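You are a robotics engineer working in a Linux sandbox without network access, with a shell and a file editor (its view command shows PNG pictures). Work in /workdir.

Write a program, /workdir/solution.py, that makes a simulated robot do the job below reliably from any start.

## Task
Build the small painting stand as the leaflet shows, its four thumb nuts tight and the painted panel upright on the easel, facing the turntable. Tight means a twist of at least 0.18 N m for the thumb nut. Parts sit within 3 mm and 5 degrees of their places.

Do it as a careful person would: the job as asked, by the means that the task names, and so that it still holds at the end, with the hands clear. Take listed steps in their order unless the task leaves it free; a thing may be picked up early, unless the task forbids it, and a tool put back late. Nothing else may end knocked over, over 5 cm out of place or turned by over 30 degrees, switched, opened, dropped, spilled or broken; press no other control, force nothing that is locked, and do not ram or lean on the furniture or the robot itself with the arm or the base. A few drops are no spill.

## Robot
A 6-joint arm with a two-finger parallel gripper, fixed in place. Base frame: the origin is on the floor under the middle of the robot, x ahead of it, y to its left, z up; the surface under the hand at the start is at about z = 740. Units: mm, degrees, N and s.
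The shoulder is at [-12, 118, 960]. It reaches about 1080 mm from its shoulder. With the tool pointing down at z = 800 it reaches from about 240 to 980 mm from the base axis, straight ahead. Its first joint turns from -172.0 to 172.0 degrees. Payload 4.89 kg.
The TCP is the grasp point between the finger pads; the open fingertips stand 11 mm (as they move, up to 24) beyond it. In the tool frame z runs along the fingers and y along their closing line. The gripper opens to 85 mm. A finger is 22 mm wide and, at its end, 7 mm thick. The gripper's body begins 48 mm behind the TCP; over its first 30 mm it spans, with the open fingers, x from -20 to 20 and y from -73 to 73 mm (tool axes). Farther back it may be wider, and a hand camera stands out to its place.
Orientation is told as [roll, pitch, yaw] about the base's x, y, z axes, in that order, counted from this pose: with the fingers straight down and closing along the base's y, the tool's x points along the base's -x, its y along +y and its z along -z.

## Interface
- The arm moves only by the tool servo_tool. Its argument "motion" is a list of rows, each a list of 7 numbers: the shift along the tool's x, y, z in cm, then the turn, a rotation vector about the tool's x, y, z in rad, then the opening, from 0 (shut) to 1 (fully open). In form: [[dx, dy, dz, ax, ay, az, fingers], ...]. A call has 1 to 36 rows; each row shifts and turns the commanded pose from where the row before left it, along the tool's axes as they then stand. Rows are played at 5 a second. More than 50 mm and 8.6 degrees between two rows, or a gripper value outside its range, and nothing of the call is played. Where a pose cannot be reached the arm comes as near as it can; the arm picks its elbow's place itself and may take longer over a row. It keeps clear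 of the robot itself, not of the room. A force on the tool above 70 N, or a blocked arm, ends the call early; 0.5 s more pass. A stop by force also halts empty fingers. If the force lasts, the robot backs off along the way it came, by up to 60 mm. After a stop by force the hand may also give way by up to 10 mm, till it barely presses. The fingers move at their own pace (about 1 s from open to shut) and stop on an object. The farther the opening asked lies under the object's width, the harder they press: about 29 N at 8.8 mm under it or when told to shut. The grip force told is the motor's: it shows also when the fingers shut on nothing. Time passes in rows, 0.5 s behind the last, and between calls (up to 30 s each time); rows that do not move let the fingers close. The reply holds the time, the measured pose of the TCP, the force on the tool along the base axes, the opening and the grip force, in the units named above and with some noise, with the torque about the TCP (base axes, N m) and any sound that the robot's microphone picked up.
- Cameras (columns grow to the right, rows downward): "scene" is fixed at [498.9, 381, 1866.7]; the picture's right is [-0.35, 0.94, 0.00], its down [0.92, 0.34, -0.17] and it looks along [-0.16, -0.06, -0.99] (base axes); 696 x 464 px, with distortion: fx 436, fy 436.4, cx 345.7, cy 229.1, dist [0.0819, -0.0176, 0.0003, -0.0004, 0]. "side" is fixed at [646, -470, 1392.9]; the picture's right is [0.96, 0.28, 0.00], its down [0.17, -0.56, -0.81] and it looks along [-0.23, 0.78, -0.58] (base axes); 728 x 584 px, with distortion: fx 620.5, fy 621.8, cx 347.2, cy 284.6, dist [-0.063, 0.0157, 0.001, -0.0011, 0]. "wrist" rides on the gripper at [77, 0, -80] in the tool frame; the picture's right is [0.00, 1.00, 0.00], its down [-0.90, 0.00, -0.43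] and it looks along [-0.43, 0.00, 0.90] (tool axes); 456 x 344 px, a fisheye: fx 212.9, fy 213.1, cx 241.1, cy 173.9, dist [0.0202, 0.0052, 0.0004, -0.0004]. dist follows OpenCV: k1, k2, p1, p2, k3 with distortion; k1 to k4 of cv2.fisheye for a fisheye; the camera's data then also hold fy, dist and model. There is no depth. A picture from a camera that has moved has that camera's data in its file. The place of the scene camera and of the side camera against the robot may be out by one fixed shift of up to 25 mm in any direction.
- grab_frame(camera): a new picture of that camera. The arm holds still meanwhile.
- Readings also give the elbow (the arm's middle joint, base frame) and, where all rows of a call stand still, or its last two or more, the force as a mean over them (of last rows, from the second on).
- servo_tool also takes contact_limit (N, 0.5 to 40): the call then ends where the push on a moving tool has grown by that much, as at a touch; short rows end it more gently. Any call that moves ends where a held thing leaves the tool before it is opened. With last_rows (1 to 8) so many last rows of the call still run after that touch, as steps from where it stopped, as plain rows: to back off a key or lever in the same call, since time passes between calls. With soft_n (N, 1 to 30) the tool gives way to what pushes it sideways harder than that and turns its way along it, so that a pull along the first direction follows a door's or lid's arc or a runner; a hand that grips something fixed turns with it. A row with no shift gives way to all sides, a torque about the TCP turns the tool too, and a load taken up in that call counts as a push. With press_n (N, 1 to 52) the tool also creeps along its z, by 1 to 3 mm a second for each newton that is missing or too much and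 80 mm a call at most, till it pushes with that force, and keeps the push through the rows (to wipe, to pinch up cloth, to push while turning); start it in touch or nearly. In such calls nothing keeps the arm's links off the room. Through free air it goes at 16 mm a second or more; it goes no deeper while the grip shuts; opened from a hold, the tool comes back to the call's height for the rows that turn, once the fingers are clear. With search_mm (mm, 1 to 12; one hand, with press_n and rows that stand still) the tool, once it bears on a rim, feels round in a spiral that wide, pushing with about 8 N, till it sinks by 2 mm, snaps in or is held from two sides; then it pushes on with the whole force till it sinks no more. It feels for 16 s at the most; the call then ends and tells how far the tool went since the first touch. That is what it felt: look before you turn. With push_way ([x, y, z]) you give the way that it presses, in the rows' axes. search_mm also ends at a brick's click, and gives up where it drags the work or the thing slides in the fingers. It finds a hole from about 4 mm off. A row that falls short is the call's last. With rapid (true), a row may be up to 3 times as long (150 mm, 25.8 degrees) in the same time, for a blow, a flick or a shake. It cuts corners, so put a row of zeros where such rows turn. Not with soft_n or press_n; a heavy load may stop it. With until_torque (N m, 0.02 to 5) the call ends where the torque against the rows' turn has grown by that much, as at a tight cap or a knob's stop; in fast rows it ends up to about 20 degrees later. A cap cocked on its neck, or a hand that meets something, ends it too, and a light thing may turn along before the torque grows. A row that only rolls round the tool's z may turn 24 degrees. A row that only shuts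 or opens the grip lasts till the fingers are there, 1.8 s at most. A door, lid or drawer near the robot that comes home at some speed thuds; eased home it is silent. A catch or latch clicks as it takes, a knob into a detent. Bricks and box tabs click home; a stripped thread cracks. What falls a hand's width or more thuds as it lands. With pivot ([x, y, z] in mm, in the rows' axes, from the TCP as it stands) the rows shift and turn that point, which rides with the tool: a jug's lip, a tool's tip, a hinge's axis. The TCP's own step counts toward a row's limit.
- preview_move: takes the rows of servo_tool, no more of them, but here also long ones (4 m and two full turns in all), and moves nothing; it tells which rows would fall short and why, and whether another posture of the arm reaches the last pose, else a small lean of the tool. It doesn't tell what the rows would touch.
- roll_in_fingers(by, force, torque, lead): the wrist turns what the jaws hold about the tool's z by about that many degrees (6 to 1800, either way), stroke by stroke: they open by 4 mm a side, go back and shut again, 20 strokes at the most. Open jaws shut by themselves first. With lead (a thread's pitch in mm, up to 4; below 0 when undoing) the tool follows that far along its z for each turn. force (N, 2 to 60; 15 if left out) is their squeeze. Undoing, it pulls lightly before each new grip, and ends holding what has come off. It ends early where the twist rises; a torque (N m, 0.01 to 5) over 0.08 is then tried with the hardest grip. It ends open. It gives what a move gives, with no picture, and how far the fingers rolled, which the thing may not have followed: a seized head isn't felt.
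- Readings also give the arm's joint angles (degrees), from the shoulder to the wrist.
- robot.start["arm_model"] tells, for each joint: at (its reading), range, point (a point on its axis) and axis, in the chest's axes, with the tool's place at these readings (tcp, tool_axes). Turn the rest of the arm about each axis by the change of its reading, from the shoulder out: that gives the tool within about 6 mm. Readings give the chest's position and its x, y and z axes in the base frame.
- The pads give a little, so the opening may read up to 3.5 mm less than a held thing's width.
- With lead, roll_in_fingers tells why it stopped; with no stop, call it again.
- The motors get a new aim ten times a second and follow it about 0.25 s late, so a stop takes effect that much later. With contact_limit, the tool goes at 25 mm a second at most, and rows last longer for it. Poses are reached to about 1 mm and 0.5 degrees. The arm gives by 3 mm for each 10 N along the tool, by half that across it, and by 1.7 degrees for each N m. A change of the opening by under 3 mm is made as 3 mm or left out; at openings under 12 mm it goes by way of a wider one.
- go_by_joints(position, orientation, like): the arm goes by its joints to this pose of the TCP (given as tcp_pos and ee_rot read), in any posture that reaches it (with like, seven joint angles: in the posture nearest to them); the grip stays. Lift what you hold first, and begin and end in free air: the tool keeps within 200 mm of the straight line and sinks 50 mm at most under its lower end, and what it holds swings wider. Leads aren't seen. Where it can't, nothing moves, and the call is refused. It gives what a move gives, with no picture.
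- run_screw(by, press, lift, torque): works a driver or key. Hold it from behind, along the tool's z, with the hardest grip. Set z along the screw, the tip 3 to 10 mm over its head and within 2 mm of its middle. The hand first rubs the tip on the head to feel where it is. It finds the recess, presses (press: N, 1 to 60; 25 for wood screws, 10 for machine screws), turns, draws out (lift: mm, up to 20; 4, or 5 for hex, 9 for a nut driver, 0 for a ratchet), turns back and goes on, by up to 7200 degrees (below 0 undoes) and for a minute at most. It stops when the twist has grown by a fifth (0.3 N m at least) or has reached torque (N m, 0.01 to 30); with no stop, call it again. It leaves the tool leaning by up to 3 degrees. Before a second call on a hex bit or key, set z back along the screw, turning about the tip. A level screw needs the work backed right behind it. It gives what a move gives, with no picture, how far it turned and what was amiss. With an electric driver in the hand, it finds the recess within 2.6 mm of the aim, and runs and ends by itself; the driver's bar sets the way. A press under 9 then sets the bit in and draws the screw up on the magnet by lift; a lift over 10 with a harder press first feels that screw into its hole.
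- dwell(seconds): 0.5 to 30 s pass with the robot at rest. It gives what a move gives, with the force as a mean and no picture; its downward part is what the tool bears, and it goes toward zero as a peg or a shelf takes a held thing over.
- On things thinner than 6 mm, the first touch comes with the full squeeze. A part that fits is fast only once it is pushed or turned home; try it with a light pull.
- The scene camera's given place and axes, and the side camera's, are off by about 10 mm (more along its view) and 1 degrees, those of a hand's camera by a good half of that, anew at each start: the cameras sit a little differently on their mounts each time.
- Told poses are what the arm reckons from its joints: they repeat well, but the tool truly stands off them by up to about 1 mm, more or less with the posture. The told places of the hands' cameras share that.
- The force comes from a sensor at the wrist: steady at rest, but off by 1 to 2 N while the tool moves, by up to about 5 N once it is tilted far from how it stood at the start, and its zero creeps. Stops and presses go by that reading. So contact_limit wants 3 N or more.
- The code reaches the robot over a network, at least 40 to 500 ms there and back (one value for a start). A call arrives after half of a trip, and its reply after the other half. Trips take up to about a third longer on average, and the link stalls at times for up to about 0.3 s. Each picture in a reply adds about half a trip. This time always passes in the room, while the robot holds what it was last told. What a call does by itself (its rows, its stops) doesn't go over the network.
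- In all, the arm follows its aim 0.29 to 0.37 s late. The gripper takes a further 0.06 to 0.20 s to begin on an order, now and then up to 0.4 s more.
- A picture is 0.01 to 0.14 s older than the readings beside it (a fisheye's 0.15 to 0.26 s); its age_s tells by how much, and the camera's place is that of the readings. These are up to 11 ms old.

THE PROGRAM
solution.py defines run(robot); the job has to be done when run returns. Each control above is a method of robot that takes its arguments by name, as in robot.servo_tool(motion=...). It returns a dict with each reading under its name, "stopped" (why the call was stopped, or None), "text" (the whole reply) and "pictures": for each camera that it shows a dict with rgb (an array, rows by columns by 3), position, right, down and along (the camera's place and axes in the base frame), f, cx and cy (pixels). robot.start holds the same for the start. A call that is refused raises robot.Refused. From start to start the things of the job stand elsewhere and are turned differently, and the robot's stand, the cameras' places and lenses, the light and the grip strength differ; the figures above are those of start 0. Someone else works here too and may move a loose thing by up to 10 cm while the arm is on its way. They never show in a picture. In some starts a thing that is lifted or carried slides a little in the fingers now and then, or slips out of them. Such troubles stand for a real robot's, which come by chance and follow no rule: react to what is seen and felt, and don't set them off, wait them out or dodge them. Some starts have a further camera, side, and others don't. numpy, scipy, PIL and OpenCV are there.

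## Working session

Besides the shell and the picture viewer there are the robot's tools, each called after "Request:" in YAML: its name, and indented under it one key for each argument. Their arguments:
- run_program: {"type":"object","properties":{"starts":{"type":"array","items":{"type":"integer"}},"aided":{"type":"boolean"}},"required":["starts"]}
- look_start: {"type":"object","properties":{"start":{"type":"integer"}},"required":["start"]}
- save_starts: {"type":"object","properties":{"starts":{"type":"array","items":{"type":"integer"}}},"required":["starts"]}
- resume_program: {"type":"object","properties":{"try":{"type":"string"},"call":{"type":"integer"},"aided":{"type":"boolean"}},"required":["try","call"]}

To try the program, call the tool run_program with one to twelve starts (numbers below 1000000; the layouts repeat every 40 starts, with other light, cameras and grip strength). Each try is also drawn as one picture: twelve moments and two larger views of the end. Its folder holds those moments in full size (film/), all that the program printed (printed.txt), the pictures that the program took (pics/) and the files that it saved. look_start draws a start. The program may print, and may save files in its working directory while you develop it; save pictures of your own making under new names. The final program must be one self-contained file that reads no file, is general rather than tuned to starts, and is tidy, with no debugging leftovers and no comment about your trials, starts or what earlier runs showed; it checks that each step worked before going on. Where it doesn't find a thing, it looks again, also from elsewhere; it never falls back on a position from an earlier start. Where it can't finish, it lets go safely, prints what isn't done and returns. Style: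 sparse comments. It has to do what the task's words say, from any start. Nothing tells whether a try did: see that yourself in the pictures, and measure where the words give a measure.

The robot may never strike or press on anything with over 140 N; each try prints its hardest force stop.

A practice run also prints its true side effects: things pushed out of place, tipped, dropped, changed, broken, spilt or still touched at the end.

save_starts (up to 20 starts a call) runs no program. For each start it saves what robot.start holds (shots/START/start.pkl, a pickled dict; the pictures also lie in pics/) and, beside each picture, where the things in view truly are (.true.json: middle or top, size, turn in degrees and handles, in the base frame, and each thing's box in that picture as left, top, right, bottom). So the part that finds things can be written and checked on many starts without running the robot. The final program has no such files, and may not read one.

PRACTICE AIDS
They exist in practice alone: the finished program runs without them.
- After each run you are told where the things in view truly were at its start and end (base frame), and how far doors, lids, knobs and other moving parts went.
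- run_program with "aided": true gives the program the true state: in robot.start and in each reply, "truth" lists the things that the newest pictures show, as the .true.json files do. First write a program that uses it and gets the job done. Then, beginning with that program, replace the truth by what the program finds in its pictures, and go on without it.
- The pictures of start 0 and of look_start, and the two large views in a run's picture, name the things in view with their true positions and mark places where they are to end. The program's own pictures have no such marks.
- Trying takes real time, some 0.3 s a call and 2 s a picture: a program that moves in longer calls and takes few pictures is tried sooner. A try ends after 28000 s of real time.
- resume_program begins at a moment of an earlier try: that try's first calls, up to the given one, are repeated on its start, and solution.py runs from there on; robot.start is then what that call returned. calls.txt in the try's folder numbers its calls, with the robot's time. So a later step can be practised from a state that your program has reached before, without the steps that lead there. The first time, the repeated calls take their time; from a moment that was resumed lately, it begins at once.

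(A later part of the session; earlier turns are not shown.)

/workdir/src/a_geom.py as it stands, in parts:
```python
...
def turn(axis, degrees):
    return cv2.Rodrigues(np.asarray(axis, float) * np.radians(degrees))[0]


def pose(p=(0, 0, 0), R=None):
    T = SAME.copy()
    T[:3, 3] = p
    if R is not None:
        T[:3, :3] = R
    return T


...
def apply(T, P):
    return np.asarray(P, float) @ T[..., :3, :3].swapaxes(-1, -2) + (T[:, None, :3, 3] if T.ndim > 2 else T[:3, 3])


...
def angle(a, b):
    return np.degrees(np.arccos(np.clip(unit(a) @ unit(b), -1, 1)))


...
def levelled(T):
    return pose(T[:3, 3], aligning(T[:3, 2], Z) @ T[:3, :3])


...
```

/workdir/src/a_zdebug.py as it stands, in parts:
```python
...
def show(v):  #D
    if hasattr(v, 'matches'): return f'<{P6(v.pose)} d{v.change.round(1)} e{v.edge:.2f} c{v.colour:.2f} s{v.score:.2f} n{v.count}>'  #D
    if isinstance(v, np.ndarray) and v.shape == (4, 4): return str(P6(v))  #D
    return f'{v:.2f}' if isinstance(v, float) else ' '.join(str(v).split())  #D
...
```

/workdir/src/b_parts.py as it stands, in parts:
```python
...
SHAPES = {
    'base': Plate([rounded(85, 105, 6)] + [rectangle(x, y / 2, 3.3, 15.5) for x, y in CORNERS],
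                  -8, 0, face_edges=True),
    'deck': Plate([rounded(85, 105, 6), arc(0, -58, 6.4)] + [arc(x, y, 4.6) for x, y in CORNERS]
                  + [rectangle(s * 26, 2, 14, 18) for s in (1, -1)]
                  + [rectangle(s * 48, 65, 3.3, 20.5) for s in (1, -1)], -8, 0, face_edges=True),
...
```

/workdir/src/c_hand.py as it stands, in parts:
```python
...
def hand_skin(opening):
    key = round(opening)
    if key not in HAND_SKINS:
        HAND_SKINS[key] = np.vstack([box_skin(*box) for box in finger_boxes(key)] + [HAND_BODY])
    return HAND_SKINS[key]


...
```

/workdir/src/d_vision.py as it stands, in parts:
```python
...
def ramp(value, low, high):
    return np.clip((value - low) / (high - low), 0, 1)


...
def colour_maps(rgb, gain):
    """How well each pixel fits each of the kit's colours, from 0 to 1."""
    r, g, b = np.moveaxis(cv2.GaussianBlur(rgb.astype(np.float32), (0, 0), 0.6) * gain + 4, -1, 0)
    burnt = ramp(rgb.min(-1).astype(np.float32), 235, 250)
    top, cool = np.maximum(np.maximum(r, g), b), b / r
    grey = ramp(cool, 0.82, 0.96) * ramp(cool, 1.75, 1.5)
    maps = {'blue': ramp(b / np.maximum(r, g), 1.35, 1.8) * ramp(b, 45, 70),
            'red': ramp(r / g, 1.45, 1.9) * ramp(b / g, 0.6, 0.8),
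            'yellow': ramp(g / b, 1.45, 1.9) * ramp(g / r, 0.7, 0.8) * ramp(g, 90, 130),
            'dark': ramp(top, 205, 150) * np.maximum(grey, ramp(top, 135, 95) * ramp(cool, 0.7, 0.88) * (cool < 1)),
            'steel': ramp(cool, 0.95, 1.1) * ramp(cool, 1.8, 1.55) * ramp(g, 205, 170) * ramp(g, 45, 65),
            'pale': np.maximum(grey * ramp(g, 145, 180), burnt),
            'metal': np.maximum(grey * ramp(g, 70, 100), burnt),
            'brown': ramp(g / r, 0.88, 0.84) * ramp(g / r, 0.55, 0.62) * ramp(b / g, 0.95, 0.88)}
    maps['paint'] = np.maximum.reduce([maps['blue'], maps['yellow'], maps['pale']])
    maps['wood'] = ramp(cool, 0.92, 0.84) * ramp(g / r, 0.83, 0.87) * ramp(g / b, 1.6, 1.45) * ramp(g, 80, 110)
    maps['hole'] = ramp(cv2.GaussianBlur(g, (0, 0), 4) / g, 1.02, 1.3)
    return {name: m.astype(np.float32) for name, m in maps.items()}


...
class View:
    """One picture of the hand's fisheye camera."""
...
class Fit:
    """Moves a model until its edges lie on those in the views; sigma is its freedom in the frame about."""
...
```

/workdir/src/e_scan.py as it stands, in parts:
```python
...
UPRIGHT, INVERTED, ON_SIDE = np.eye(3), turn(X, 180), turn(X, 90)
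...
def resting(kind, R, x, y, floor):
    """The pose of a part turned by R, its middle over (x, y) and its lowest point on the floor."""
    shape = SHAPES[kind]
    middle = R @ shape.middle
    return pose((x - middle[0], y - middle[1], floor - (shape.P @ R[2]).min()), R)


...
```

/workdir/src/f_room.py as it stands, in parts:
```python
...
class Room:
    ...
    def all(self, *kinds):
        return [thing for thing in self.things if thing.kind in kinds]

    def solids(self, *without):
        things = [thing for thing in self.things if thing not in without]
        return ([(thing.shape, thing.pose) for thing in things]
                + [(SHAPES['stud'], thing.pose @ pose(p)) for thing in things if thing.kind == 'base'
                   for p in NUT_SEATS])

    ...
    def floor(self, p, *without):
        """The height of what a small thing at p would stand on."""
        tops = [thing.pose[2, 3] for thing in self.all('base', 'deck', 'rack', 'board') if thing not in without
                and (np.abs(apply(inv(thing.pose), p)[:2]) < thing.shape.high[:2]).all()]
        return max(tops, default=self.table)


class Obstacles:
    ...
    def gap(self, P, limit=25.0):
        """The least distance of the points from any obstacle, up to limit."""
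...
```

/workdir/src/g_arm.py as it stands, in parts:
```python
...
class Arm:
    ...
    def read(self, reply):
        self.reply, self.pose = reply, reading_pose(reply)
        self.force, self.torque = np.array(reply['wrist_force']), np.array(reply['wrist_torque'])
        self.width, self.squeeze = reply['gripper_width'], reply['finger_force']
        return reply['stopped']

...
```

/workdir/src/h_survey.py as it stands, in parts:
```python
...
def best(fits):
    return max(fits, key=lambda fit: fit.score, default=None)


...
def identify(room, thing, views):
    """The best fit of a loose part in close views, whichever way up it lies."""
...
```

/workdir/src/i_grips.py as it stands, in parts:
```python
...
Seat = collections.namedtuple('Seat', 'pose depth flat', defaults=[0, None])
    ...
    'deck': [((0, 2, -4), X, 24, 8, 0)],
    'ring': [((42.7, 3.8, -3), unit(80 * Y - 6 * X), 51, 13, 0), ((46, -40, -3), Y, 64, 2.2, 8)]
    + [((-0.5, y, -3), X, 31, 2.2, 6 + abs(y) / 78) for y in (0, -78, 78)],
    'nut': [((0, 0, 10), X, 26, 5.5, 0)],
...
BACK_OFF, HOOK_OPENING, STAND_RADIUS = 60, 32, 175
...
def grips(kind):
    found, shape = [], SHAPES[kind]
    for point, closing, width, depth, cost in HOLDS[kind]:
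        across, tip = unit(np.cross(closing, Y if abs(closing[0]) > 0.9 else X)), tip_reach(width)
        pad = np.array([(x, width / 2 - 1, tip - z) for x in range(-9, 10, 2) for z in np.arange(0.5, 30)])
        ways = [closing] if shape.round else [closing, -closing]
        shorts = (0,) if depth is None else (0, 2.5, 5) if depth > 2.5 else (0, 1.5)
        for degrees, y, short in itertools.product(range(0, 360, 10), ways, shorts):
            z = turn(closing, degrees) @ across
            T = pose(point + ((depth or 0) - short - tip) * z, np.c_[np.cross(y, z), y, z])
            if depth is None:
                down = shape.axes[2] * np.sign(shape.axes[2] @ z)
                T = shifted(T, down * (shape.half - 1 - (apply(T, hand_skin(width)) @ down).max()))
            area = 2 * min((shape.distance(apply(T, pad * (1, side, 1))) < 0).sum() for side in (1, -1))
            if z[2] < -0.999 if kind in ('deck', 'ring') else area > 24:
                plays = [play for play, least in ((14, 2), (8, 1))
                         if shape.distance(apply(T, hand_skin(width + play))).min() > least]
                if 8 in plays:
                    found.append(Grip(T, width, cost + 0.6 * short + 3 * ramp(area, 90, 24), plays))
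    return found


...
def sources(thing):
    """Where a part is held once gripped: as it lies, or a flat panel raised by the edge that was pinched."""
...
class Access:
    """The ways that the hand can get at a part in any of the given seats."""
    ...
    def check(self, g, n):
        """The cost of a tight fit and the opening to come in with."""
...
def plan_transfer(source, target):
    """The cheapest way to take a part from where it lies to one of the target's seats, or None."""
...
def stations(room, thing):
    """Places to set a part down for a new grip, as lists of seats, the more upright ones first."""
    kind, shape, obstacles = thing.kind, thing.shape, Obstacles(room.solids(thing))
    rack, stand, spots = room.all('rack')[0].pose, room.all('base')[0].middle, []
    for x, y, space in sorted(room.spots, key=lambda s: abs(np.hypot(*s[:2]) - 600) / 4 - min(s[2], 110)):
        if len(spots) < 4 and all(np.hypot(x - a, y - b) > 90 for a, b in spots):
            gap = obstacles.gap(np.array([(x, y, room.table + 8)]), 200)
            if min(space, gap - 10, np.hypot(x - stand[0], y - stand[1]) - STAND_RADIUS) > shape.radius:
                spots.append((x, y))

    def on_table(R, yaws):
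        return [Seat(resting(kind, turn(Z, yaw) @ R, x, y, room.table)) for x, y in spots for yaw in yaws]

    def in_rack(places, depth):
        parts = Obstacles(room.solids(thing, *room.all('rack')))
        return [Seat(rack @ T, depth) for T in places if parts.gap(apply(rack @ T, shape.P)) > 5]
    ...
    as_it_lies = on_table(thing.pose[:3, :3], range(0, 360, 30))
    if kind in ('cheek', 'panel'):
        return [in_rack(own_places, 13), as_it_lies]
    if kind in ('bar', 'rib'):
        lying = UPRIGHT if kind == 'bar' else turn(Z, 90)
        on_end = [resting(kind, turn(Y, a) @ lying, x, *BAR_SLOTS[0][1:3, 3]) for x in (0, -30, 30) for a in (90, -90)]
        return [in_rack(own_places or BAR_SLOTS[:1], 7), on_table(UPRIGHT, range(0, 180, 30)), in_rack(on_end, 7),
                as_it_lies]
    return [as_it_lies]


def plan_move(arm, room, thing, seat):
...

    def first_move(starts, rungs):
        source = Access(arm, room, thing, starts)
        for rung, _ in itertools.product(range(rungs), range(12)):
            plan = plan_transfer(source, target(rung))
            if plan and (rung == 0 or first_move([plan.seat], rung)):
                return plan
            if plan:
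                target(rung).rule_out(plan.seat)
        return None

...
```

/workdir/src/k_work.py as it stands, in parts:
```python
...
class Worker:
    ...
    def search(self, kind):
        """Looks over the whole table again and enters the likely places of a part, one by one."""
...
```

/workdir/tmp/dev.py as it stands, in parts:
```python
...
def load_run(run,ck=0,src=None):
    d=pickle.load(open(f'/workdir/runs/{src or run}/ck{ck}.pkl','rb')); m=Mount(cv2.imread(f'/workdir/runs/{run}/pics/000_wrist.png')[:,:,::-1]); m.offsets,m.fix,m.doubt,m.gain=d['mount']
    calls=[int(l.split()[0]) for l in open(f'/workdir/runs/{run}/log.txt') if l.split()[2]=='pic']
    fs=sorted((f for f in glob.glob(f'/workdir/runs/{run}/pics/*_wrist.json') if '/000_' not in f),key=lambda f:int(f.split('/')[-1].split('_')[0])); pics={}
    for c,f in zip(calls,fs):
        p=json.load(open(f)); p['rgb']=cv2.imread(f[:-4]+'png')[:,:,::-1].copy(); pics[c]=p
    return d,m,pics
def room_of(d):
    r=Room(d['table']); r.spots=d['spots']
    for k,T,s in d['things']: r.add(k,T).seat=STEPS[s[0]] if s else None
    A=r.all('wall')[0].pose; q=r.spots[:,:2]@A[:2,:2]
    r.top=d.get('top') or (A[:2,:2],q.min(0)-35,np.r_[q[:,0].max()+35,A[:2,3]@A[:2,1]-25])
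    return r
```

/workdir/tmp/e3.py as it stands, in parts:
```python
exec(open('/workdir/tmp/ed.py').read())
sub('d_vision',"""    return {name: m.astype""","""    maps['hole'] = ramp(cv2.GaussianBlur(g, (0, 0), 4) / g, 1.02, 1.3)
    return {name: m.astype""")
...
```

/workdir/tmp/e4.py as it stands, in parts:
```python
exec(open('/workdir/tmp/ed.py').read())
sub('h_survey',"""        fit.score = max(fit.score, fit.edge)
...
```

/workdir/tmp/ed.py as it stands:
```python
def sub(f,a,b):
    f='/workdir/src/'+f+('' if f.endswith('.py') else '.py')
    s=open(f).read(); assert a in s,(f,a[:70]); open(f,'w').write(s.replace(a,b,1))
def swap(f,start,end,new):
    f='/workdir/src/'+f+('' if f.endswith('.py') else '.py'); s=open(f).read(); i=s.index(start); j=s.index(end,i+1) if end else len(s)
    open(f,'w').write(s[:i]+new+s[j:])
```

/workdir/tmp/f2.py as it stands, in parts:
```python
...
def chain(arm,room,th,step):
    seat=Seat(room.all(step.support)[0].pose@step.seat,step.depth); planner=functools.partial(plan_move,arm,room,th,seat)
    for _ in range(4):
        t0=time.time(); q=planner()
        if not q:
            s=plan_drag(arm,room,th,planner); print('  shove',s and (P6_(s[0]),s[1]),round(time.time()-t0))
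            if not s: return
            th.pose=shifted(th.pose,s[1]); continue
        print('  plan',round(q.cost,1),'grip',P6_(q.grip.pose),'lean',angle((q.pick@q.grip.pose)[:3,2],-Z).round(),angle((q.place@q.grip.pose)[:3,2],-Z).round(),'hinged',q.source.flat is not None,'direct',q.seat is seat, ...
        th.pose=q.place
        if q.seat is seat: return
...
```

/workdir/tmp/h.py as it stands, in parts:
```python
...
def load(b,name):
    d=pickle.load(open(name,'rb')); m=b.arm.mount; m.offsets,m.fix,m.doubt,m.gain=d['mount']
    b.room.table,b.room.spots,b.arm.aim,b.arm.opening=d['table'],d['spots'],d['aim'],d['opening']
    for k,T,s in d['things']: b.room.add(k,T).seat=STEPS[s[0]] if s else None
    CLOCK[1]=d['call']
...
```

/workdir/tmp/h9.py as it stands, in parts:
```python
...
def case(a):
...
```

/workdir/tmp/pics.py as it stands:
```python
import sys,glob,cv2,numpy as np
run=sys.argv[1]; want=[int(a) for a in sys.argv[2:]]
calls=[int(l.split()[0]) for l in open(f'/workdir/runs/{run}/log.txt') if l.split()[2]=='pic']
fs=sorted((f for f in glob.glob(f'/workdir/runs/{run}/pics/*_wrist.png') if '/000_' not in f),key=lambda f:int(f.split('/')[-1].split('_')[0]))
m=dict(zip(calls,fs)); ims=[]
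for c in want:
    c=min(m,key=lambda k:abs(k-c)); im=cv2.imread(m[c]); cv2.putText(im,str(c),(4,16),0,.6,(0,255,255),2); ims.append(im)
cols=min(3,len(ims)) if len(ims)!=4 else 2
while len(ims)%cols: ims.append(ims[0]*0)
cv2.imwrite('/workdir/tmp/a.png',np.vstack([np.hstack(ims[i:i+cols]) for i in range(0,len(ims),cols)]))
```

```bash
cd /workdir && python3 - <<'E'
exec(open('tmp/ed.py').read())
sub('d_vision',"'metal': np.maximum(grey * ramp(g, 70, 100), burnt),","'metal': np.maximum(grey * ramp(cool, 1.23, 1.13) * ramp(g, 70, 100), burnt),")
E
cat > tmp/i4.py <<'E'
exec(open('/workdir/tmp/dev.py').read())
import re
def note(*a): pass
def p6pose(s):
    v=[float(x) for x in s.split()]; return pose(v[:3],Rotation.from_euler('xyz',v[3:],degrees=True).as_matrix())
d,m,pics=load_run('030_start114',0); room=room_of(d); th=min(room.all('rib'),key=lambda t:np.linalg.norm(t.pose[:2,3]-(413,241)))
th.pose=resting('rib',turn(Z,8.3),382.4,391.1,room.floor(np.array([382,391,760.])))
views=[View(pics[c],m,85) for c in (54,56)]; f=identify(room,th,views); print(show(f))
# checks of seated ribs and cheeks, and inspections of ribs
for run in sorted(glob.glob('/workdir/runs/028_*')):
    run=run.split('/')[-1]; L=open(f'/workdir/runs/{run}/log.txt').read(); out=[]
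    for s in re.finditer(r'STEP (\d+) (cheek|rib) ',L):
        m_=re.search(r'^ *(\d+) +\d+ check (\w+) <\[([^\]]*)\].*? (e\S+) (c\S+)',L[s.end():],re.M)
        if not m_ or m_[2]!=s[2]: continue
        d,m,pics=load_run(run,int(s[1])+1); room=room_of(d); T=p6pose(m_[3]); call=int(m_[1])
        th=min([t for t in room.all(s[2]) if t.seat],key=lambda t:np.linalg.norm(t.pose[:3,3]-T[:3,3]))
        views=[View(pics[c],m,15) for c in sorted(c for c in pics if c<=call)[-1:]]
        faint=s[2]=='cheek'
        f=Fit(s[2],th.pose,views,(3,3,1,1,1,1),(3,2,1.5) if faint else (5,3,2,1.5),room.solids(th))
        out.append(f"{s[2]} {m_[4]} {m_[5]}>e{f.edge:.2f} c{f.colour:.2f} d{np.abs(f.change).max():.1f}")
    print(run[4:],' | '.join(out),flush=True)
E
(python3 tmp/i2.py runs/030_start1[12]* > tmp/i2b.txt 2>&1 &); python3 tmp/i4.py; sleep 20; grep cheek tmp/i2b.txt
```

```text
<[376.9 358.1 753.3  95.1 -90.   36.3] d[-0.1  0.  -0.  -0.   0.   0. ] e0.79 c0.64 s0.70 n317>
start101 rib e1.00 c0.28>e1.00 c0.91 d0.7 | rib e1.00 c0.42>e1.00 c0.84 d0.6 | cheek e0.88 c0.25>e0.88 c0.25 d1.1 | cheek e0.90 c0.25>e0.90 c0.25 d0.6
start53 rib e1.00 c0.16>e1.00 c0.62 d0.4 | rib e0.91 c0.05>e0.93 c0.51 d1.0 | cheek e0.64 c0.24>e0.64 c0.28 d1.2 | cheek e0.66 c0.25>e0.66 c0.26 d0.8
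start55 rib e1.00 c0.26>e1.00 c0.79 d1.6 | rib e1.00 c0.16>e1.00 c0.77 d0.4 | cheek e0.71 c0.22>e0.71 c0.22 d0.8 | cheek e0.61 c0.24>e0.61 c0.24 d0.9
start56 rib e1.00 c0.15>e1.00 c0.59 d1.1 | rib e0.93 c0.08>e0.93 c0.64 d0.7 | cheek e0.76 c0.31>e0.76 c0.31 d0.6 | cheek e0.55 c0.02>e0.55 c0.03 d0.5
start57 rib e1.00 c0.10>e1.00 c0.68 d0.9 | rib e0.99 c0.11>e0.99 c0.67 d0.3 | cheek e0.77 c0.33>e0.76 c0.32 d0.8 | cheek e0.74 c0.27>e0.74 c0.26 d0.5
start60 rib e1.00 c0.13>e1.00 c0.54 d1.7 | rib e1.00 c0.21>e1.00 c0.53 d0.3 | cheek e0.79 c0.26>e0.77 c0.20 d1.9 | cheek e0.69 c0.21>e0.69 c0.13 d0.3
start64 rib e1.00 c0.17>e1.00 c0.62 d1.0 | rib e0.99 c0.23>e0.99 c0.57 d0.3 | cheek e0.80 c0.37>e0.77 c0.39 d1.3 | cheek e0.74 c0.34>e0.74 c0.32 d0.2
start65 rib e1.00 c0.22>e1.00 c0.84 d0.8 | rib e1.00 c0.18>e1.00 c0.83 d0.9 | cheek e0.77 c0.30>e0.77 c0.36 d1.4 | cheek e0.74 c0.26>e0.74 c0.26 d0.4
start66 rib e1.00 c0.30>e1.00 c0.69 d1.0 | rib e1.00 c0.27>e1.00 c0.72 d1.0 | cheek e0.88 c0.35>e0.85 c0.33 d0.8 | cheek e0.68 c0.33>e0.68 c0.33 d0.6
start68 rib e0.98 c0.12>e0.98 c0.71 d0.9 | rib e0.99 c0.24>e0.98 c0.72 d0.7 | cheek e0.82 c0.33>e0.82 c0.38 d0.6 | cheek e0.78 c0.33>e0.78 c0.34 d1.6
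start69 rib e1.00 c0.08>e1.00 c0.56 d0.2 | rib e1.00 c0.06>e1.00 c0.45 d0.5 | cheek e0.64 c0.17>e0.64 c0.20 d0.5 | cheek e0.72 c0.17>e0.72 c0.17 d0.5
start70 rib e1.00 c0.15>e1.00 c0.75 d0.6 | rib e0.99 c0.21>e0.99 c0.61 d1.6 | cheek e0.73 c0.10>e0.73 c0.11 d1.3 | cheek e0.61 c0.04>e0.61 c0.05 d1.0
030_start117 cheek 159 was e0.88 c0.72 s0.89 now e0.88 c0.72 s0.92 top moved 0.1 lean 0.1
030_start118 cheek 185 was e0.81 c0.57 s0.80 now e0.81 c0.60 s0.83 top moved 0.1 lean 0.1
030_start119 cheek 108 was e0.85 c0.72 s0.86 now e0.85 c0.72 s0.89 top moved 0.1 lean 0.1
030_start119 cheek 157 was e0.78 c0.73 s0.79 now e0.78 c0.73 s0.82 top moved 0.1 lean 0.2
030_start120 cheek 107 was e0.79 c0.62 s0.78 now e0.79 c0.62 s0.81 top moved 0.1 lean 0.2
030_start120 cheek 140 was e0.72 c0.75 s0.73 now e0.72 c0.77 s0.77 top moved 0.1 lean 0.1
030_start123 cheek 108 was e0.85 c0.69 s0.85 now e0.85 c0.69 s0.88 top moved 0.2 lean 0.2
030_start123 cheek 131 was e0.85 c0.74 s0.86 now e0.85 c0.76 s0.89 top moved 0.3 lean 0.1
030_start127 cheek 110 was e0.89 c0.62 s0.88 now e0.89 c0.62 s0.92 top moved 0.1 lean 0.0
030_start127 cheek 133 was e0.84 c0.77 s0.85 now e0.83 c0.77 s0.88 top moved 0.1 lean 0.1
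030_start128 cheek 109 was e0.83 c0.60 s0.82 now e0.83 c0.60 s0.85 top moved 0.1 lean 0.1
030_start128 cheek 132 was e0.82 c0.59 s0.80 now e0.81 c0.59 s0.83 top moved 0.2 lean 0.1
```

```bash
cd /workdir && python3 - <<'E'
exec(open('tmp/ed.py').read())
sub('i_grips',"            if z[2] < -0.999 if kind in ('deck', 'ring') else area > 24:","            if abs(z[2]) > 0.999 if square_only else area > 24:")
sub('i_grips',"        ways = [closing] if shape.round else [closing, -closing]\n","        ways = [closing] if shape.round else [closing, -closing]\n        square_only = kind in ('deck', 'ring') and width < 60\n")
sub('i_grips',"    return [as_it_lies]\n","""    if kind == 'ring':  # left on its straight edge, it falls the right way up
        return [on_table(R, range(0, 360, 30)) for R in (UPRIGHT, turn(Y, -70), INVERTED)]
    return [as_it_lies]
""")
E
cat > tmp/r1.py <<'E'
exec(open('/workdir/tmp/dev.py').read())
print(len(grips('ring')),SHAPES['ring'].radius)
for run in sorted(glob.glob('/workdir/runs/028_*'))+sorted(glob.glob('/workdir/runs/030_*')):
    d=pickle.load(open(run+'/ck3.pkl','rb')); room=room_of(d); th=room.all('ring')[0]
    obstacles=Obstacles(room.solids(th)); stand=room.all('base')[0].middle
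    v=[min(s,obstacles.gap(np.array([(x,y,room.table+8)]),200)-10,np.hypot(x-stand[0],y-stand[1])-STAND_RADIUS) for x,y,s in room.spots]
    k=np.argmax(v); print(run[-8:],[len(s) for s in stations(room,th)],round(v[k]),room.spots[k].round())
E
python3 tmp/r1.py; timeout 300 python3 tmp/h9.py 030_start115:138 030_start113:202
```

```text
160 112.30864709925399
start101 [12, 12, 12] 118 [909. 411. 118.]
_start53 [0, 0, 0] 97 [333. 864.  97.]
_start55 [0, 0, 0] 110 [ 799. -306.  110.]
_start56 [0, 0, 0] 110 [885. 455. 110.]
_start57 [0, 0, 0] 91 [840. 369.  93.]
_start60 [12, 12, 12] 126 [470. 889. 126.]
_start64 [0, 0, 0] 94 [465. 915.  94.]
_start65 [0, 0, 0] 83 [928. 249.  83.]
_start66 [0, 0, 0] 111 [1051.  398.  111.]
_start68 [0, 0, 0] 110 [862. 356. 110.]
_start69 [12, 12, 12] 133 [377. 783. 135.]
_start70 [0, 0, 0] 82 [406. 850.  82.]
start113 [12, 12, 12] 121 [405. 835. 124.]
030_start115:138 ring [ 680.9  472.4  743.3  179.8  -10.1 -138.2] grips 0 stations [0, 0, 0]
  shove None 12
030_start113:202 ring [ 573.7  295.9  758.3 -180.     0.  -142.3] grips 7 stations [12, 12, 12]
  shove (array([ 523.66,  299.81,  788.08, -165.  ,    0.  ,  -52.3 ]), array([ 18.35, -23.74,   0.  ])) 20
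  shove None 27Traceback (most recent call last):
  File "/workdir/tmp/r1.py", line 4, in <module>
    d=pickle.load(open(run+'/ck3.pkl','rb')); room=room_of(d); th=room.all('ring')[0]
                  ~~~~^^^^^^^^^^^^^^^^^^^^^
FileNotFoundError: [Errno 2] No such file or directory: '/workdir/runs/030_start114/ck3.pkl'
```

```bash
cd /workdir && cat > tmp/r2.py <<'E'
exec(open('/workdir/tmp/h9.py').read())
arm,room,th,step=case('030_start113:202')
src=Access(arm,room,th,sources(th)); G=grips('ring')
print('src',[(g,P6_(G[g].pose)) for g in np.flatnonzero(np.isfinite(src.costs.min(1))) if src.best(g)[1]])
st=stations(room,th)
for k,seats in enumerate(st):
    A=Access(arm,room,th,seats); print(k,P6_(seats[0].pose),[(int(g),G[g].width,int(angle(G[g].pose[:3,2],Z)*np.sign(G[g].pose[0,2]+1e-3))) for g in np.flatnonzero(np.isfinite(A.costs.min(1))) if A.best(g)[1]])
E
python3 tmp/r2.py
```

```text
src [(np.int64(81), array([ 48.99, -40.  , -19.94,   0.  , -10.  ,   0.  ])), (np.int64(84), array([ 46. , -40. , -18.7,   0. ,   0. ,   0. ])), (np.int64(85), array([ 46. , -40. , -20.2,   0. ,   0. ,   0. ])), (np.int64(152), array([ -0.5 ,  78.  , -24.18,   0.  ,   0.  , -90.  ])), (np.int64(153), array([ -0.5 ,  78.  , -25.68,   0.  ,   0.  , -90.  ])), (np.int64(154), array([ -0.5 ,  78.  , -24.18,   0.  ,   0.  ,  90.  ])), (np.int64(155), array([ -0.5 ,  78.  , -25.68,   0.  ,   0.  ,  90.  ]))]
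0 [374.45 834.78 746.47   0.     0.     0.  ] [(12, 64, 179), (13, 64, 179), (14, 64, 179), (15, 64, 179), (17, 64, -169), (19, 64, -169), (133, 64, 169), (135, 64, 169), (140, 31, 179), (141, 31, 179), (142, 31, 179), (143, 31, 179), (148, 31, 179), (149, 31, 179), (150, 31, 179), (151, 31, 179), (156, 31, 179), (157, 31, 179), (158, 31, 179), (159, 31, 179)]
1 [392.   834.78 757.56   0.   -70.     0.  ] [(16, 64, -169), (17, 64, -169), (18, 64, -169), (19, 64, -169), (20, 64, -159), (21, 64, -159), (22, 64, -159), (23, 64, -159), (24, 64, -149), (25, 64, -149), (26, 64, -149), (27, 64, -149), (28, 64, -139), (29, 64, -139), (30, 64, -139), (31, 64, -139), (32, 64, -129), (33, 64, -129), (34, 64, -129), (35, 64, -129), (36, 64, -119), (37, 64, -119), (38, 64, -119), (39, 64, -119), (40, 64, -109), (41, 64, -109), (42, 64, -109), (43, 64, -109), (44, 64, -99), (45, 64, -99), (46, 64, -99), (47, 64, -99), (48, 64, -90), (49, 64, -90), (50, 64, -90), (51, 64, -90), (52, 64, -80), (53, 64, -80), (54, 64, -80), (55, 64, -80), (56, 64, -70), (57, 64, -70), (58, 64, -70), (59, 64, -70), (60, 64, -60), (61, 64, -60), (62, 64, -60), (63, 64, -60), (64, 64, -50), (65, 64, -50), (66, 64, -50), (67, 64, -50)]
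2 [374.45 834.78 740.47 180.     0.     0.  ] [(81, 64, -10), (83, 64, -10), (84, 64, 0), (85, 64, 0), (86, 64, 0), (87, 64, 0), (89, 64, 10), (91, 64, 10), (136, 31, 0), (137, 31, 0), (138, 31, 0), (139, 31, 0), (144, 31, 0), (145, 31, 0), (146, 31, 0), (147, 31, 0), (152, 31, 0), (153, 31, 0), (154, 31, 0), (155, 31, 0)]
```

```bash
cd /workdir && python3 - <<'E'
exec(open('tmp/ed.py').read())
sub('i_grips',"((46, -40, -3), Y, 64, 2.2, 8)]\n","((46, -40, -3), Y, 64, 2.2, 8),\n             ((39, -40, -3), Y, 64, None, 9)]\n")
E
python3 tmp/r2.py | cut -c1-1500; timeout 300 python3 tmp/h9.py 030_start113:202
```

```text
src [(np.int64(81), array([ 48.99, -40.  , -19.94,   0.  , -10.  ,   0.  ])), (np.int64(84), array([ 46. , -40. , -18.7,   0. ,   0. ,   0. ])), (np.int64(85), array([ 46. , -40. , -20.2,   0. ,   0. ,   0. ])), (np.int64(168), array([ -0.5 ,  78.  , -24.18,   0.  ,   0.  , -90.  ])), (np.int64(169), array([ -0.5 ,  78.  , -25.68,   0.  ,   0.  , -90.  ])), (np.int64(170), array([ -0.5 ,  78.  , -24.18,   0.  ,   0.  ,  90.  ])), (np.int64(171), array([ -0.5 ,  78.  , -25.68,   0.  ,   0.  ,  90.  ]))]
0 [374.45 834.78 746.47   0.     0.     0.  ] [(12, 64, 179), (13, 64, 179), (14, 64, 179), (15, 64, 179), (17, 64, -169), (19, 64, -169), (133, 64, 169), (135, 64, 169), (156, 31, 179), (157, 31, 179), (158, 31, 179), (159, 31, 179), (164, 31, 179), (165, 31, 179), (166, 31, 179), (167, 31, 179), (172, 31, 179), (173, 31, 179), (174, 31, 179), (175, 31, 179)]
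1 [392.   834.78 757.56   0.   -70.     0.  ] [(16, 64, -169), (17, 64, -169), (18, 64, -169), (19, 64, -169), (20, 64, -159), (21, 64, -159), (22, 64, -159), (23, 64, -159), (24, 64, -149), (25, 64, -149), (26, 64, -149), (27, 64, -149), (28, 64, -139), (29, 64, -139), (30, 64, -139), (31, 64, -139), (32, 64, -129), (33, 64, -129), (34, 64, -129), (35, 64, -129), (36, 64, -119), (37, 64, -119), (38, 64, -119), (39, 64, -119), (40, 64, -109), (41, 64, -109), (42, 64, -109), (43, 64, -109), (44, 64, -99), (45, 64, -99), (46, 64, -99), (47, 64, -99), (48, 64, -90), (49, 64, -90), (50, 64, -90), (51, 64, -90), (52, 64, -80), (53, 64, -80), (54, 64, -80), (55, 64, -80), (56, 64, -70), (57, 64, -70), (58, 64, -70), (59, 64, -70), (60, 64, -60), (61, 64, -60), (62, 64, -60), (63, 64, -60), (64, 64, -50), (65, 64, -50), (66, 64, -50), (67, 64, -50), (136, 64, -60), (137, 64, -50)]
2 [374.45 834.78 740.47 180.     0.     0.  ] [(81, 64, -10), (83, 64, -10), (84, 64, 0), (85, 64, 0), (86, 64, 0), (87, 64, 0), (89, 64, 10), (91, 64, 10), (152, 31, 0), (153, 31, 0), (154, 31, 0), (155, 31, 0), (160, 31, 0), (161, 31, 0), (162, 31, 0), (163, 31, 0), (168, 31, 0), (169, 31, 0), (170, 31, 0), (171, 31, 0)]
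030_start113:202 ring [ 573.7  295.9  758.3 -180.     0.  -142.3] grips 7 stations [12, 12, 12]
  shove (array([ 523.66,  299.81,  788.08, -165.  ,    0.  ,  -52.3 ]), array([ 18.35, -23.74,   0.  ])) 17
  shove None 25
```

```bash
cd /workdir && python3 - <<'E'
exec(open('tmp/ed.py').read())
sub('i_grips',"down * (shape.half - 1 - (apply(T, hand_skin(width)) @ down).max()))","down * ((shape.P @ down).max() - 1 - (apply(T, hand_skin(width)) @ down).max()))")
E
python3 tmp/r2.py | cut -c1-2500 | tail -2; timeout 300 python3 tmp/h9.py 030_start113:202
```

```text
1 [392.   834.78 757.56   0.   -70.     0.  ] [(16, 64, -169), (17, 64, -169), (18, 64, -169), (19, 64, -169), (20, 64, -159), (21, 64, -159), (22, 64, -159), (23, 64, -159), (24, 64, -149), (25, 64, -149), (26, 64, -149), (27, 64, -149), (28, 64, -139), (29, 64, -139), (30, 64, -139), (31, 64, -139), (32, 64, -129), (33, 64, -129), (34, 64, -129), (35, 64, -129), (36, 64, -119), (37, 64, -119), (38, 64, -119), (39, 64, -119), (40, 64, -109), (41, 64, -109), (42, 64, -109), (43, 64, -109), (44, 64, -99), (45, 64, -99), (46, 64, -99), (47, 64, -99), (48, 64, -90), (49, 64, -90), (50, 64, -90), (51, 64, -90), (52, 64, -80), (53, 64, -80), (54, 64, -80), (55, 64, -80), (56, 64, -70), (57, 64, -70), (58, 64, -70), (59, 64, -70), (60, 64, -60), (61, 64, -60), (62, 64, -60), (63, 64, -60), (64, 64, -50), (65, 64, -50), (66, 64, -50), (67, 64, -50), (138, 64, -169), (139, 64, -169), (140, 64, -159), (141, 64, -159), (142, 64, -149), (143, 64, -149), (144, 64, -139), (145, 64, -139), (146, 64, -129), (147, 64, -119), (148, 64, -60), (149, 64, -50)]
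2 [374.45 834.78 740.47 180.     0.     0.  ] [(81, 64, -10), (83, 64, -10), (84, 64, 0), (85, 64, 0), (86, 64, 0), (87, 64, 0), (89, 64, 10), (91, 64, 10), (149, 64, -50), (150, 64, -40), (151, 64, -40), (152, 64, -30), (153, 64, -30), (154, 64, -20), (155, 64, -20), (156, 64, -10), (157, 64, -10), (158, 64, 0), (159, 64, 0), (160, 64, 10), (161, 64, 10), (164, 31, 0), (165, 31, 0), (166, 31, 0), (167, 31, 0), (172, 31, 0), (173, 31, 0), (174, 31, 0), (175, 31, 0), (180, 31, 0), (181, 31, 0), (182, 31, 0), (183, 31, 0)]
030_start113:202 ring [ 573.7  295.9  758.3 -180.     0.  -142.3] grips 10 stations [12, 12, 12]
  shove (array([ 523.66,  299.81,  788.08, -165.  ,    0.  ,  -52.3 ]), array([ 18.35, -23.74,   0.  ])) 26
  shove None 32
```

```bash
cd /workdir && cat > tmp/r3.py <<'E'
exec(open('/workdir/tmp/h9.py').read())
arm,room,th,step=case('030_start113:202')
st=stations(room,th); seat=Seat(room.all(step.support)[0].pose@step.seat,step.depth)
A=[Access(arm,room,th,s) for s in st]; S=Access(arm,room,th,[seat],24,.15); src=Access(arm,room,th,sources(th))
def sh(p): return p and (round(p.cost,1),P6_(p.grip.pose),P6_(p.pick),P6_(p.place))
print('src>inv',sh(plan_transfer(src,A[2]))); print('inv>tilt',sh(plan_transfer(A[2],A[1]))); print('tilt>up',sh(plan_transfer(A[1],A[0])));print('tilt>seat',sh(plan_transfer(A[1],S))); print('up>seat',sh(plan_transfer(A[0],S)))
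G=grips('ring')
for k in range(3): print(k,[(n,[int(g) for g in np.flatnonzero(np.isfinite(A[k].costs[:,n])) if A[k].check(g,n)[1]][:60]) for n in range(12)])
E
python3 tmp/r3.py
```

```text
src>inv (np.float64(9.7), array([ -0.5 ,  78.  , -24.18,   0.  ,   0.  , -90.  ]), array([ 573.7,  295.9,  758.3, -180. ,    0. , -142.3]), array([405.41, 803.82, 740.47, 180.  ,   0.  ,  90.  ]))
inv>tilt (np.float64(21.3), array([ 52.71, -40.  , -19.02,   0.  ,  50.  , 180.  ]), array([436.37, 834.78, 740.47, 180.  ,   0.  , 180.  ]), array([ 412.12,  846.39,  757.56,    0.  ,  -70.  , -120.  ]))
tilt>up (np.float64(16.9), array([ 48.99, -40.  ,  13.94, 180.  , -10.  , 180.  ]), array([393.8 , 828.07, 757.56,   0.  , -70.  ,  30.  ]), array([374.45, 834.78, 746.47,   0.  ,   0.  ,   0.  ]))
tilt>seat (np.float64(14.0), array([ 48.73, -40.  ,  12.46, 180.  , -10.  , 180.  ]), array([393.8 , 828.07, 757.56,   0.  , -70.  ,  30.  ]), array([377.36, 485.97, 791.1 ,   0.  ,   0.  , 118.05]))
up>seat (np.float64(10.4), array([ -0.5 ,   0.  ,  19.68, 180.  ,   0.  ,  90.  ]), array([432.22, 819.3 , 746.47,   0.  ,   0.  , 150.  ]), array([377.36, 485.97, 791.1 ,   0.  ,   0.  , 118.05]))
0 [(0, [12, 13, 14, 15, 17, 19, 133, 135, 136, 137, 138, 139, 162, 163, 168, 169, 170, 171, 176, 177, 178, 179]), (1, [12, 13, 14, 15, 133, 135, 136, 137, 162, 163, 168, 169, 170, 171, 176, 177, 178, 179]), (2, [12, 13, 133, 136, 162, 168, 169, 170, 171, 176, 177, 184, 185, 186, 187]), (3, [133, 135, 162, 163, 168, 169, 170, 171, 176, 177, 178, 179, 184, 185, 186, 187]), (4, [162, 163, 168, 169, 170, 171, 184, 185, 186, 187]), (5, [168, 169, 184, 185]), (6, [140, 141, 142, 144, 184, 185, 186, 187]), (7, [17, 19, 138, 139, 140, 141, 142, 143, 144, 145, 186, 187]), (8, [14, 15, 19, 137, 139, 141, 143, 145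]), (9, [12, 13, 14, 15, 17, 19, 136, 137, 138, 139, 140, 141, 142, 143, 144, 145, 146, 176, 177, 178, 179]), (10, [12, 13, 14, 15, 17, 19, 133, 135, 136, 137, 138, 139, 140, 141, 142, 143, 144, 162, 163, 176, 177, 178, 179]), (11, [12, 13, 14, 15, 17, 19, 133, 135, 136, 137, 138, 139, 140, 162, 163, 170, 171, 178, 179])]
1 [(0, [16, 17, 18, 19, 20, 21, 22, 23, 24, 25, 26, 27, 28, 29, 30, 31, 32, 33, 34, 35, 36, 37, 38, 39, 40, 41, 42, 43, 44, 45, 46, 47, 138, 139, 140, 141, 142, 143, 144, 145, 146, 147]), (1, [16, 17, 18, 19, 20, 21, 22, 23, 24, 25, 26, 27, 28, 29, 30, 31, 32, 33, 34, 35, 36, 37, 38, 39, 40, 41, 42, 43, 138, 139, 140, 141, 142, 143, 144, 145, 146, 147]), (2, [20, 21, 24, 25, 28, 29, 32, 33, 36, 37, 40, 41, 140, 142, 144, 146, 147]), (3, [24, 25, 26, 27, 28, 29, 30, 31, 32, 33, 34, 35, 36, 37, 38, 39, 142, 143, 144, 145, 146, 147]), (4, [30, 31, 34, 35, 145, 147]), (5, []), (6, [48, 49, 50, 51, 52, 53, 54, 55, 56, 57, 58, 59, 60, 61, 64, 65]), (7, [44, 45, 46, 47, 48, 49, 50, 51, 52, 53, 54, 55, 56, 57, 58, 59, 60, 61, 62, 63, 64, 65, 66, 67, 148, 149]), (8, [42, 43, 46, 47, 50, 51, 54, 55, 58, 59, 62, 63, 66, 67, 148, 149]), (9, [40, 41, 42, 43, 44, 45, 46, 47, 48, 49, 50, 51, 52, 53, 54, 55, 56, 57, 58, 59, 60, 61, 62, 63, 64, 65, 66, 67, 148]), (10, [40, 41, 42, 43, 44, 45, 46, 47, 48, 49, 50, 51, 52, 53, 54, 55, 56, 57, 58, 59, 60, 61, 62, 63, 64, 65, 148]), (11, [24, 25, 26, 27, 28, 29, 30, 31, 32, 33, 34, 35, 36, 37, 38, 39, 40, 41, 42, 43, 44, 45, 46, 47, 48, 49, 52, 53, 144, 145, 146, 147])]
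2 [(0, [164, 165, 166, 167, 180, 181, 182, 183]), (1, [89, 91, 160, 161, 164, 165, 166, 167, 180, 181, 182, 183]), (2, [91, 161, 164, 165, 166, 167, 172, 173, 174, 175, 180, 181]), (3, [84, 85, 86, 87, 89, 91, 158, 159, 160, 161, 164, 165, 166, 167, 172, 173, 174, 175, 180, 181, 182, 183]), (4, [84, 85, 86, 87, 89, 91, 158, 159, 160, 161, 164, 165, 166, 167, 172, 173, 174, 175]), (5, [81, 83, 84, 85, 86, 87, 89, 91, 153, 154, 155, 156, 157, 158, 159, 160, 161, 164, 165, 172, 173]), (6, [81, 83, 84, 85, 86, 87, 89, 91, 149, 151, 152, 153, 154, 155, 156, 157, 158, 159, 160, 161, 172, 173, 174, 175]), (7, [81, 83, 84, 85, 86, 87, 149, 150, 151, 152, 153, 154, 155, 156, 157, 158, 159, 174, 175]), (8, [81, 84, 85, 150, 152, 154, 156, 158]), (9, [81, 83, 84, 85, 86, 87, 152, 153, 154, 155, 156, 157, 158, 159, 180, 181, 182, 183]), (10, [83, 155, 157, 180, 181, 182, 183]), (11, [166, 167, 182, 183])]
```

```bash
cd /workdir && python3 - <<'E'
exec(open('tmp/ed.py').read())
sub('i_grips',"- STAND_RADIUS) > shape.radius:","- STAND_RADIUS) > min(shape.radius, 78):")
sub('i_grips',"""    def on_table(R, yaws):
        return [Seat(resting(kind, turn(Z, yaw) @ R, x, y, room.table)) for x, y in spots for yaw in yaws]
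""","""    def bare(T):
        P = apply(T, shape.P[::7])
        inside = np.linalg.norm(P[:, None, :2] - room.spots[:, :2], axis=-1) < room.spots[:, 2] + 1
        return inside.any(1).all() and obstacles.gap(P) > 8

    def on_table(R, yaws):
        places = [resting(kind, turn(Z, yaw) @ R, x, y, room.table) for x, y in spots for yaw in yaws]
        return [Seat(T) for T in places if bare(T)]
""")
sub('i_grips',"""    def first_move(starts, rungs):""","""    def once_let_go(station):
        T = station.pose
        if 0.3 < T[2, 2] < 0.4:
            return Seat(resting(thing.kind, levelled(T)[:3, :3], *T[:2, 3], room.table))
        return station

    def first_move(starts, rungs):""")
sub('i_grips',"first_move([plan.seat], rung)","first_move([once_let_go(plan.seat)], rung)")
E
sed -i 's/^for run in.*/for run in sorted(glob.glob("\/workdir\/runs\/028_*")):/' tmp/r1.py; python3 tmp/r1.py; sed -i 's/th.pose=q.place$/th.pose=q.place if not .3<q.place[2,2]<.4 else resting(th.kind,levelled(q.place)[:3,:3],*q.place[:2,3],room.table)/' tmp/f2.py; timeout 300 python3 tmp/h9.py 030_start113:202 030_start113:163 030_start115:182 030_start118:236 030_start128:347
```

```text
188 112.30864709925399
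start101 [18, 22, 17] 118 [909. 411. 118.]
_start53 [15, 23, 12] 97 [333. 864.  97.]
_start55 [13, 15, 13] 110 [ 799. -306.  110.]
_start56 [12, 12, 11] 110 [885. 455. 110.]
_start57 [6, 11, 6] 91 [840. 369.  93.]
_start60 [29, 34, 27] 126 [470. 889. 126.]
_start64 [7, 12, 7] 94 [465. 915.  94.]
_start65 [2, 3, 3] 83 [928. 249.  83.]
_start66 [12, 12, 12] 111 [1051.  398.  111.]
_start68 [12, 12, 12] 110 [862. 356. 110.]
_start69 [22, 23, 22] 133 [377. 783. 135.]
_start70 [3, 7, 3] 82 [406. 850.  82.]
030_start113:202 ring [ 573.7  295.9  758.3 -180.     0.  -142.3] grips 10 stations [21, 23, 21]
  plan 9.6 grip [ -0.5   78.   -24.18   0.     0.   -90.  ] lean 0.0 0.0 hinged False direct False 45 1
  plan 19.3 grip [ 52.71 -40.   -19.02   0.    50.   180.  ] lean 50.0 60.0 hinged False direct False 78 1
  plan 15.5 grip [ 48.99 -40.    13.94 180.    10.     0.  ] lean 10.0 10.0 hinged False direct True 78 1
030_start113:163 ring [ 572.7  320.   779.3  169.1    8.3 -146. ] grips 7 stations [21, 23, 21]
  plan 10.2 grip [ -0.5   78.   -24.18   0.     0.   -90.  ] lean 14.0 0.0 hinged False direct False 45 1
  plan 19.3 grip [ 52.71 -40.   -19.02   0.    50.   180.  ] lean 50.0 60.0 hinged False direct False 78 0
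  plan 15.5 grip [ 48.99 -40.    13.94 180.    10.     0.  ] lean 10.0 10.0 hinged False direct True 78 0
030_start115:182 turntable [296.7 316.2 760.6 180.    0.    0.2] grips 19 stations [4, 48, 4]
  plan 12.2 grip [  0.   -14.08  -2.78   0.   -40.   -90.  ] lean 40.0 70.0 hinged False direct False 68 2
  plan 1.4 grip [  0.    0.   30.9 180.    0.   90. ] lean 0.0 0.0 hinged False direct True 68 1
030_start118:236 cheek [530.4 251.3 752.5 -28.4 -60.2 -15.4] grips 0 stations [2, 36]
  shove (array([483.33, 302.36, 818.71, 180.  ,   0.  , -47.33]), array([-139.69, -128.79,    0.  ])) 2
  plan 3.3 grip [  0.     9.   118.22 180.     0.   -90.  ] lean 64.0 0.0 hinged False direct True 20 0
030_start128:347 panel [548.8 272.4 760.4  90.    0.  -45.2] grips 0 stations [1, 22]
  shove (array([485.65, 209.69, 786.  , 180.  ,   0.  ,  44.8 ]), array([ 21.14, -21.29,   0.  ])) 8
  plan 20.4 grip [ 73.41   0.   170.34 180.   -60.   180.  ] lean 53.0 61.0 hinged True direct True 32 3
```

```bash
cd /workdir && python3 tmp/pics.py 030_start118 234 236 247 249 275 279
```

```text
(no output)
```

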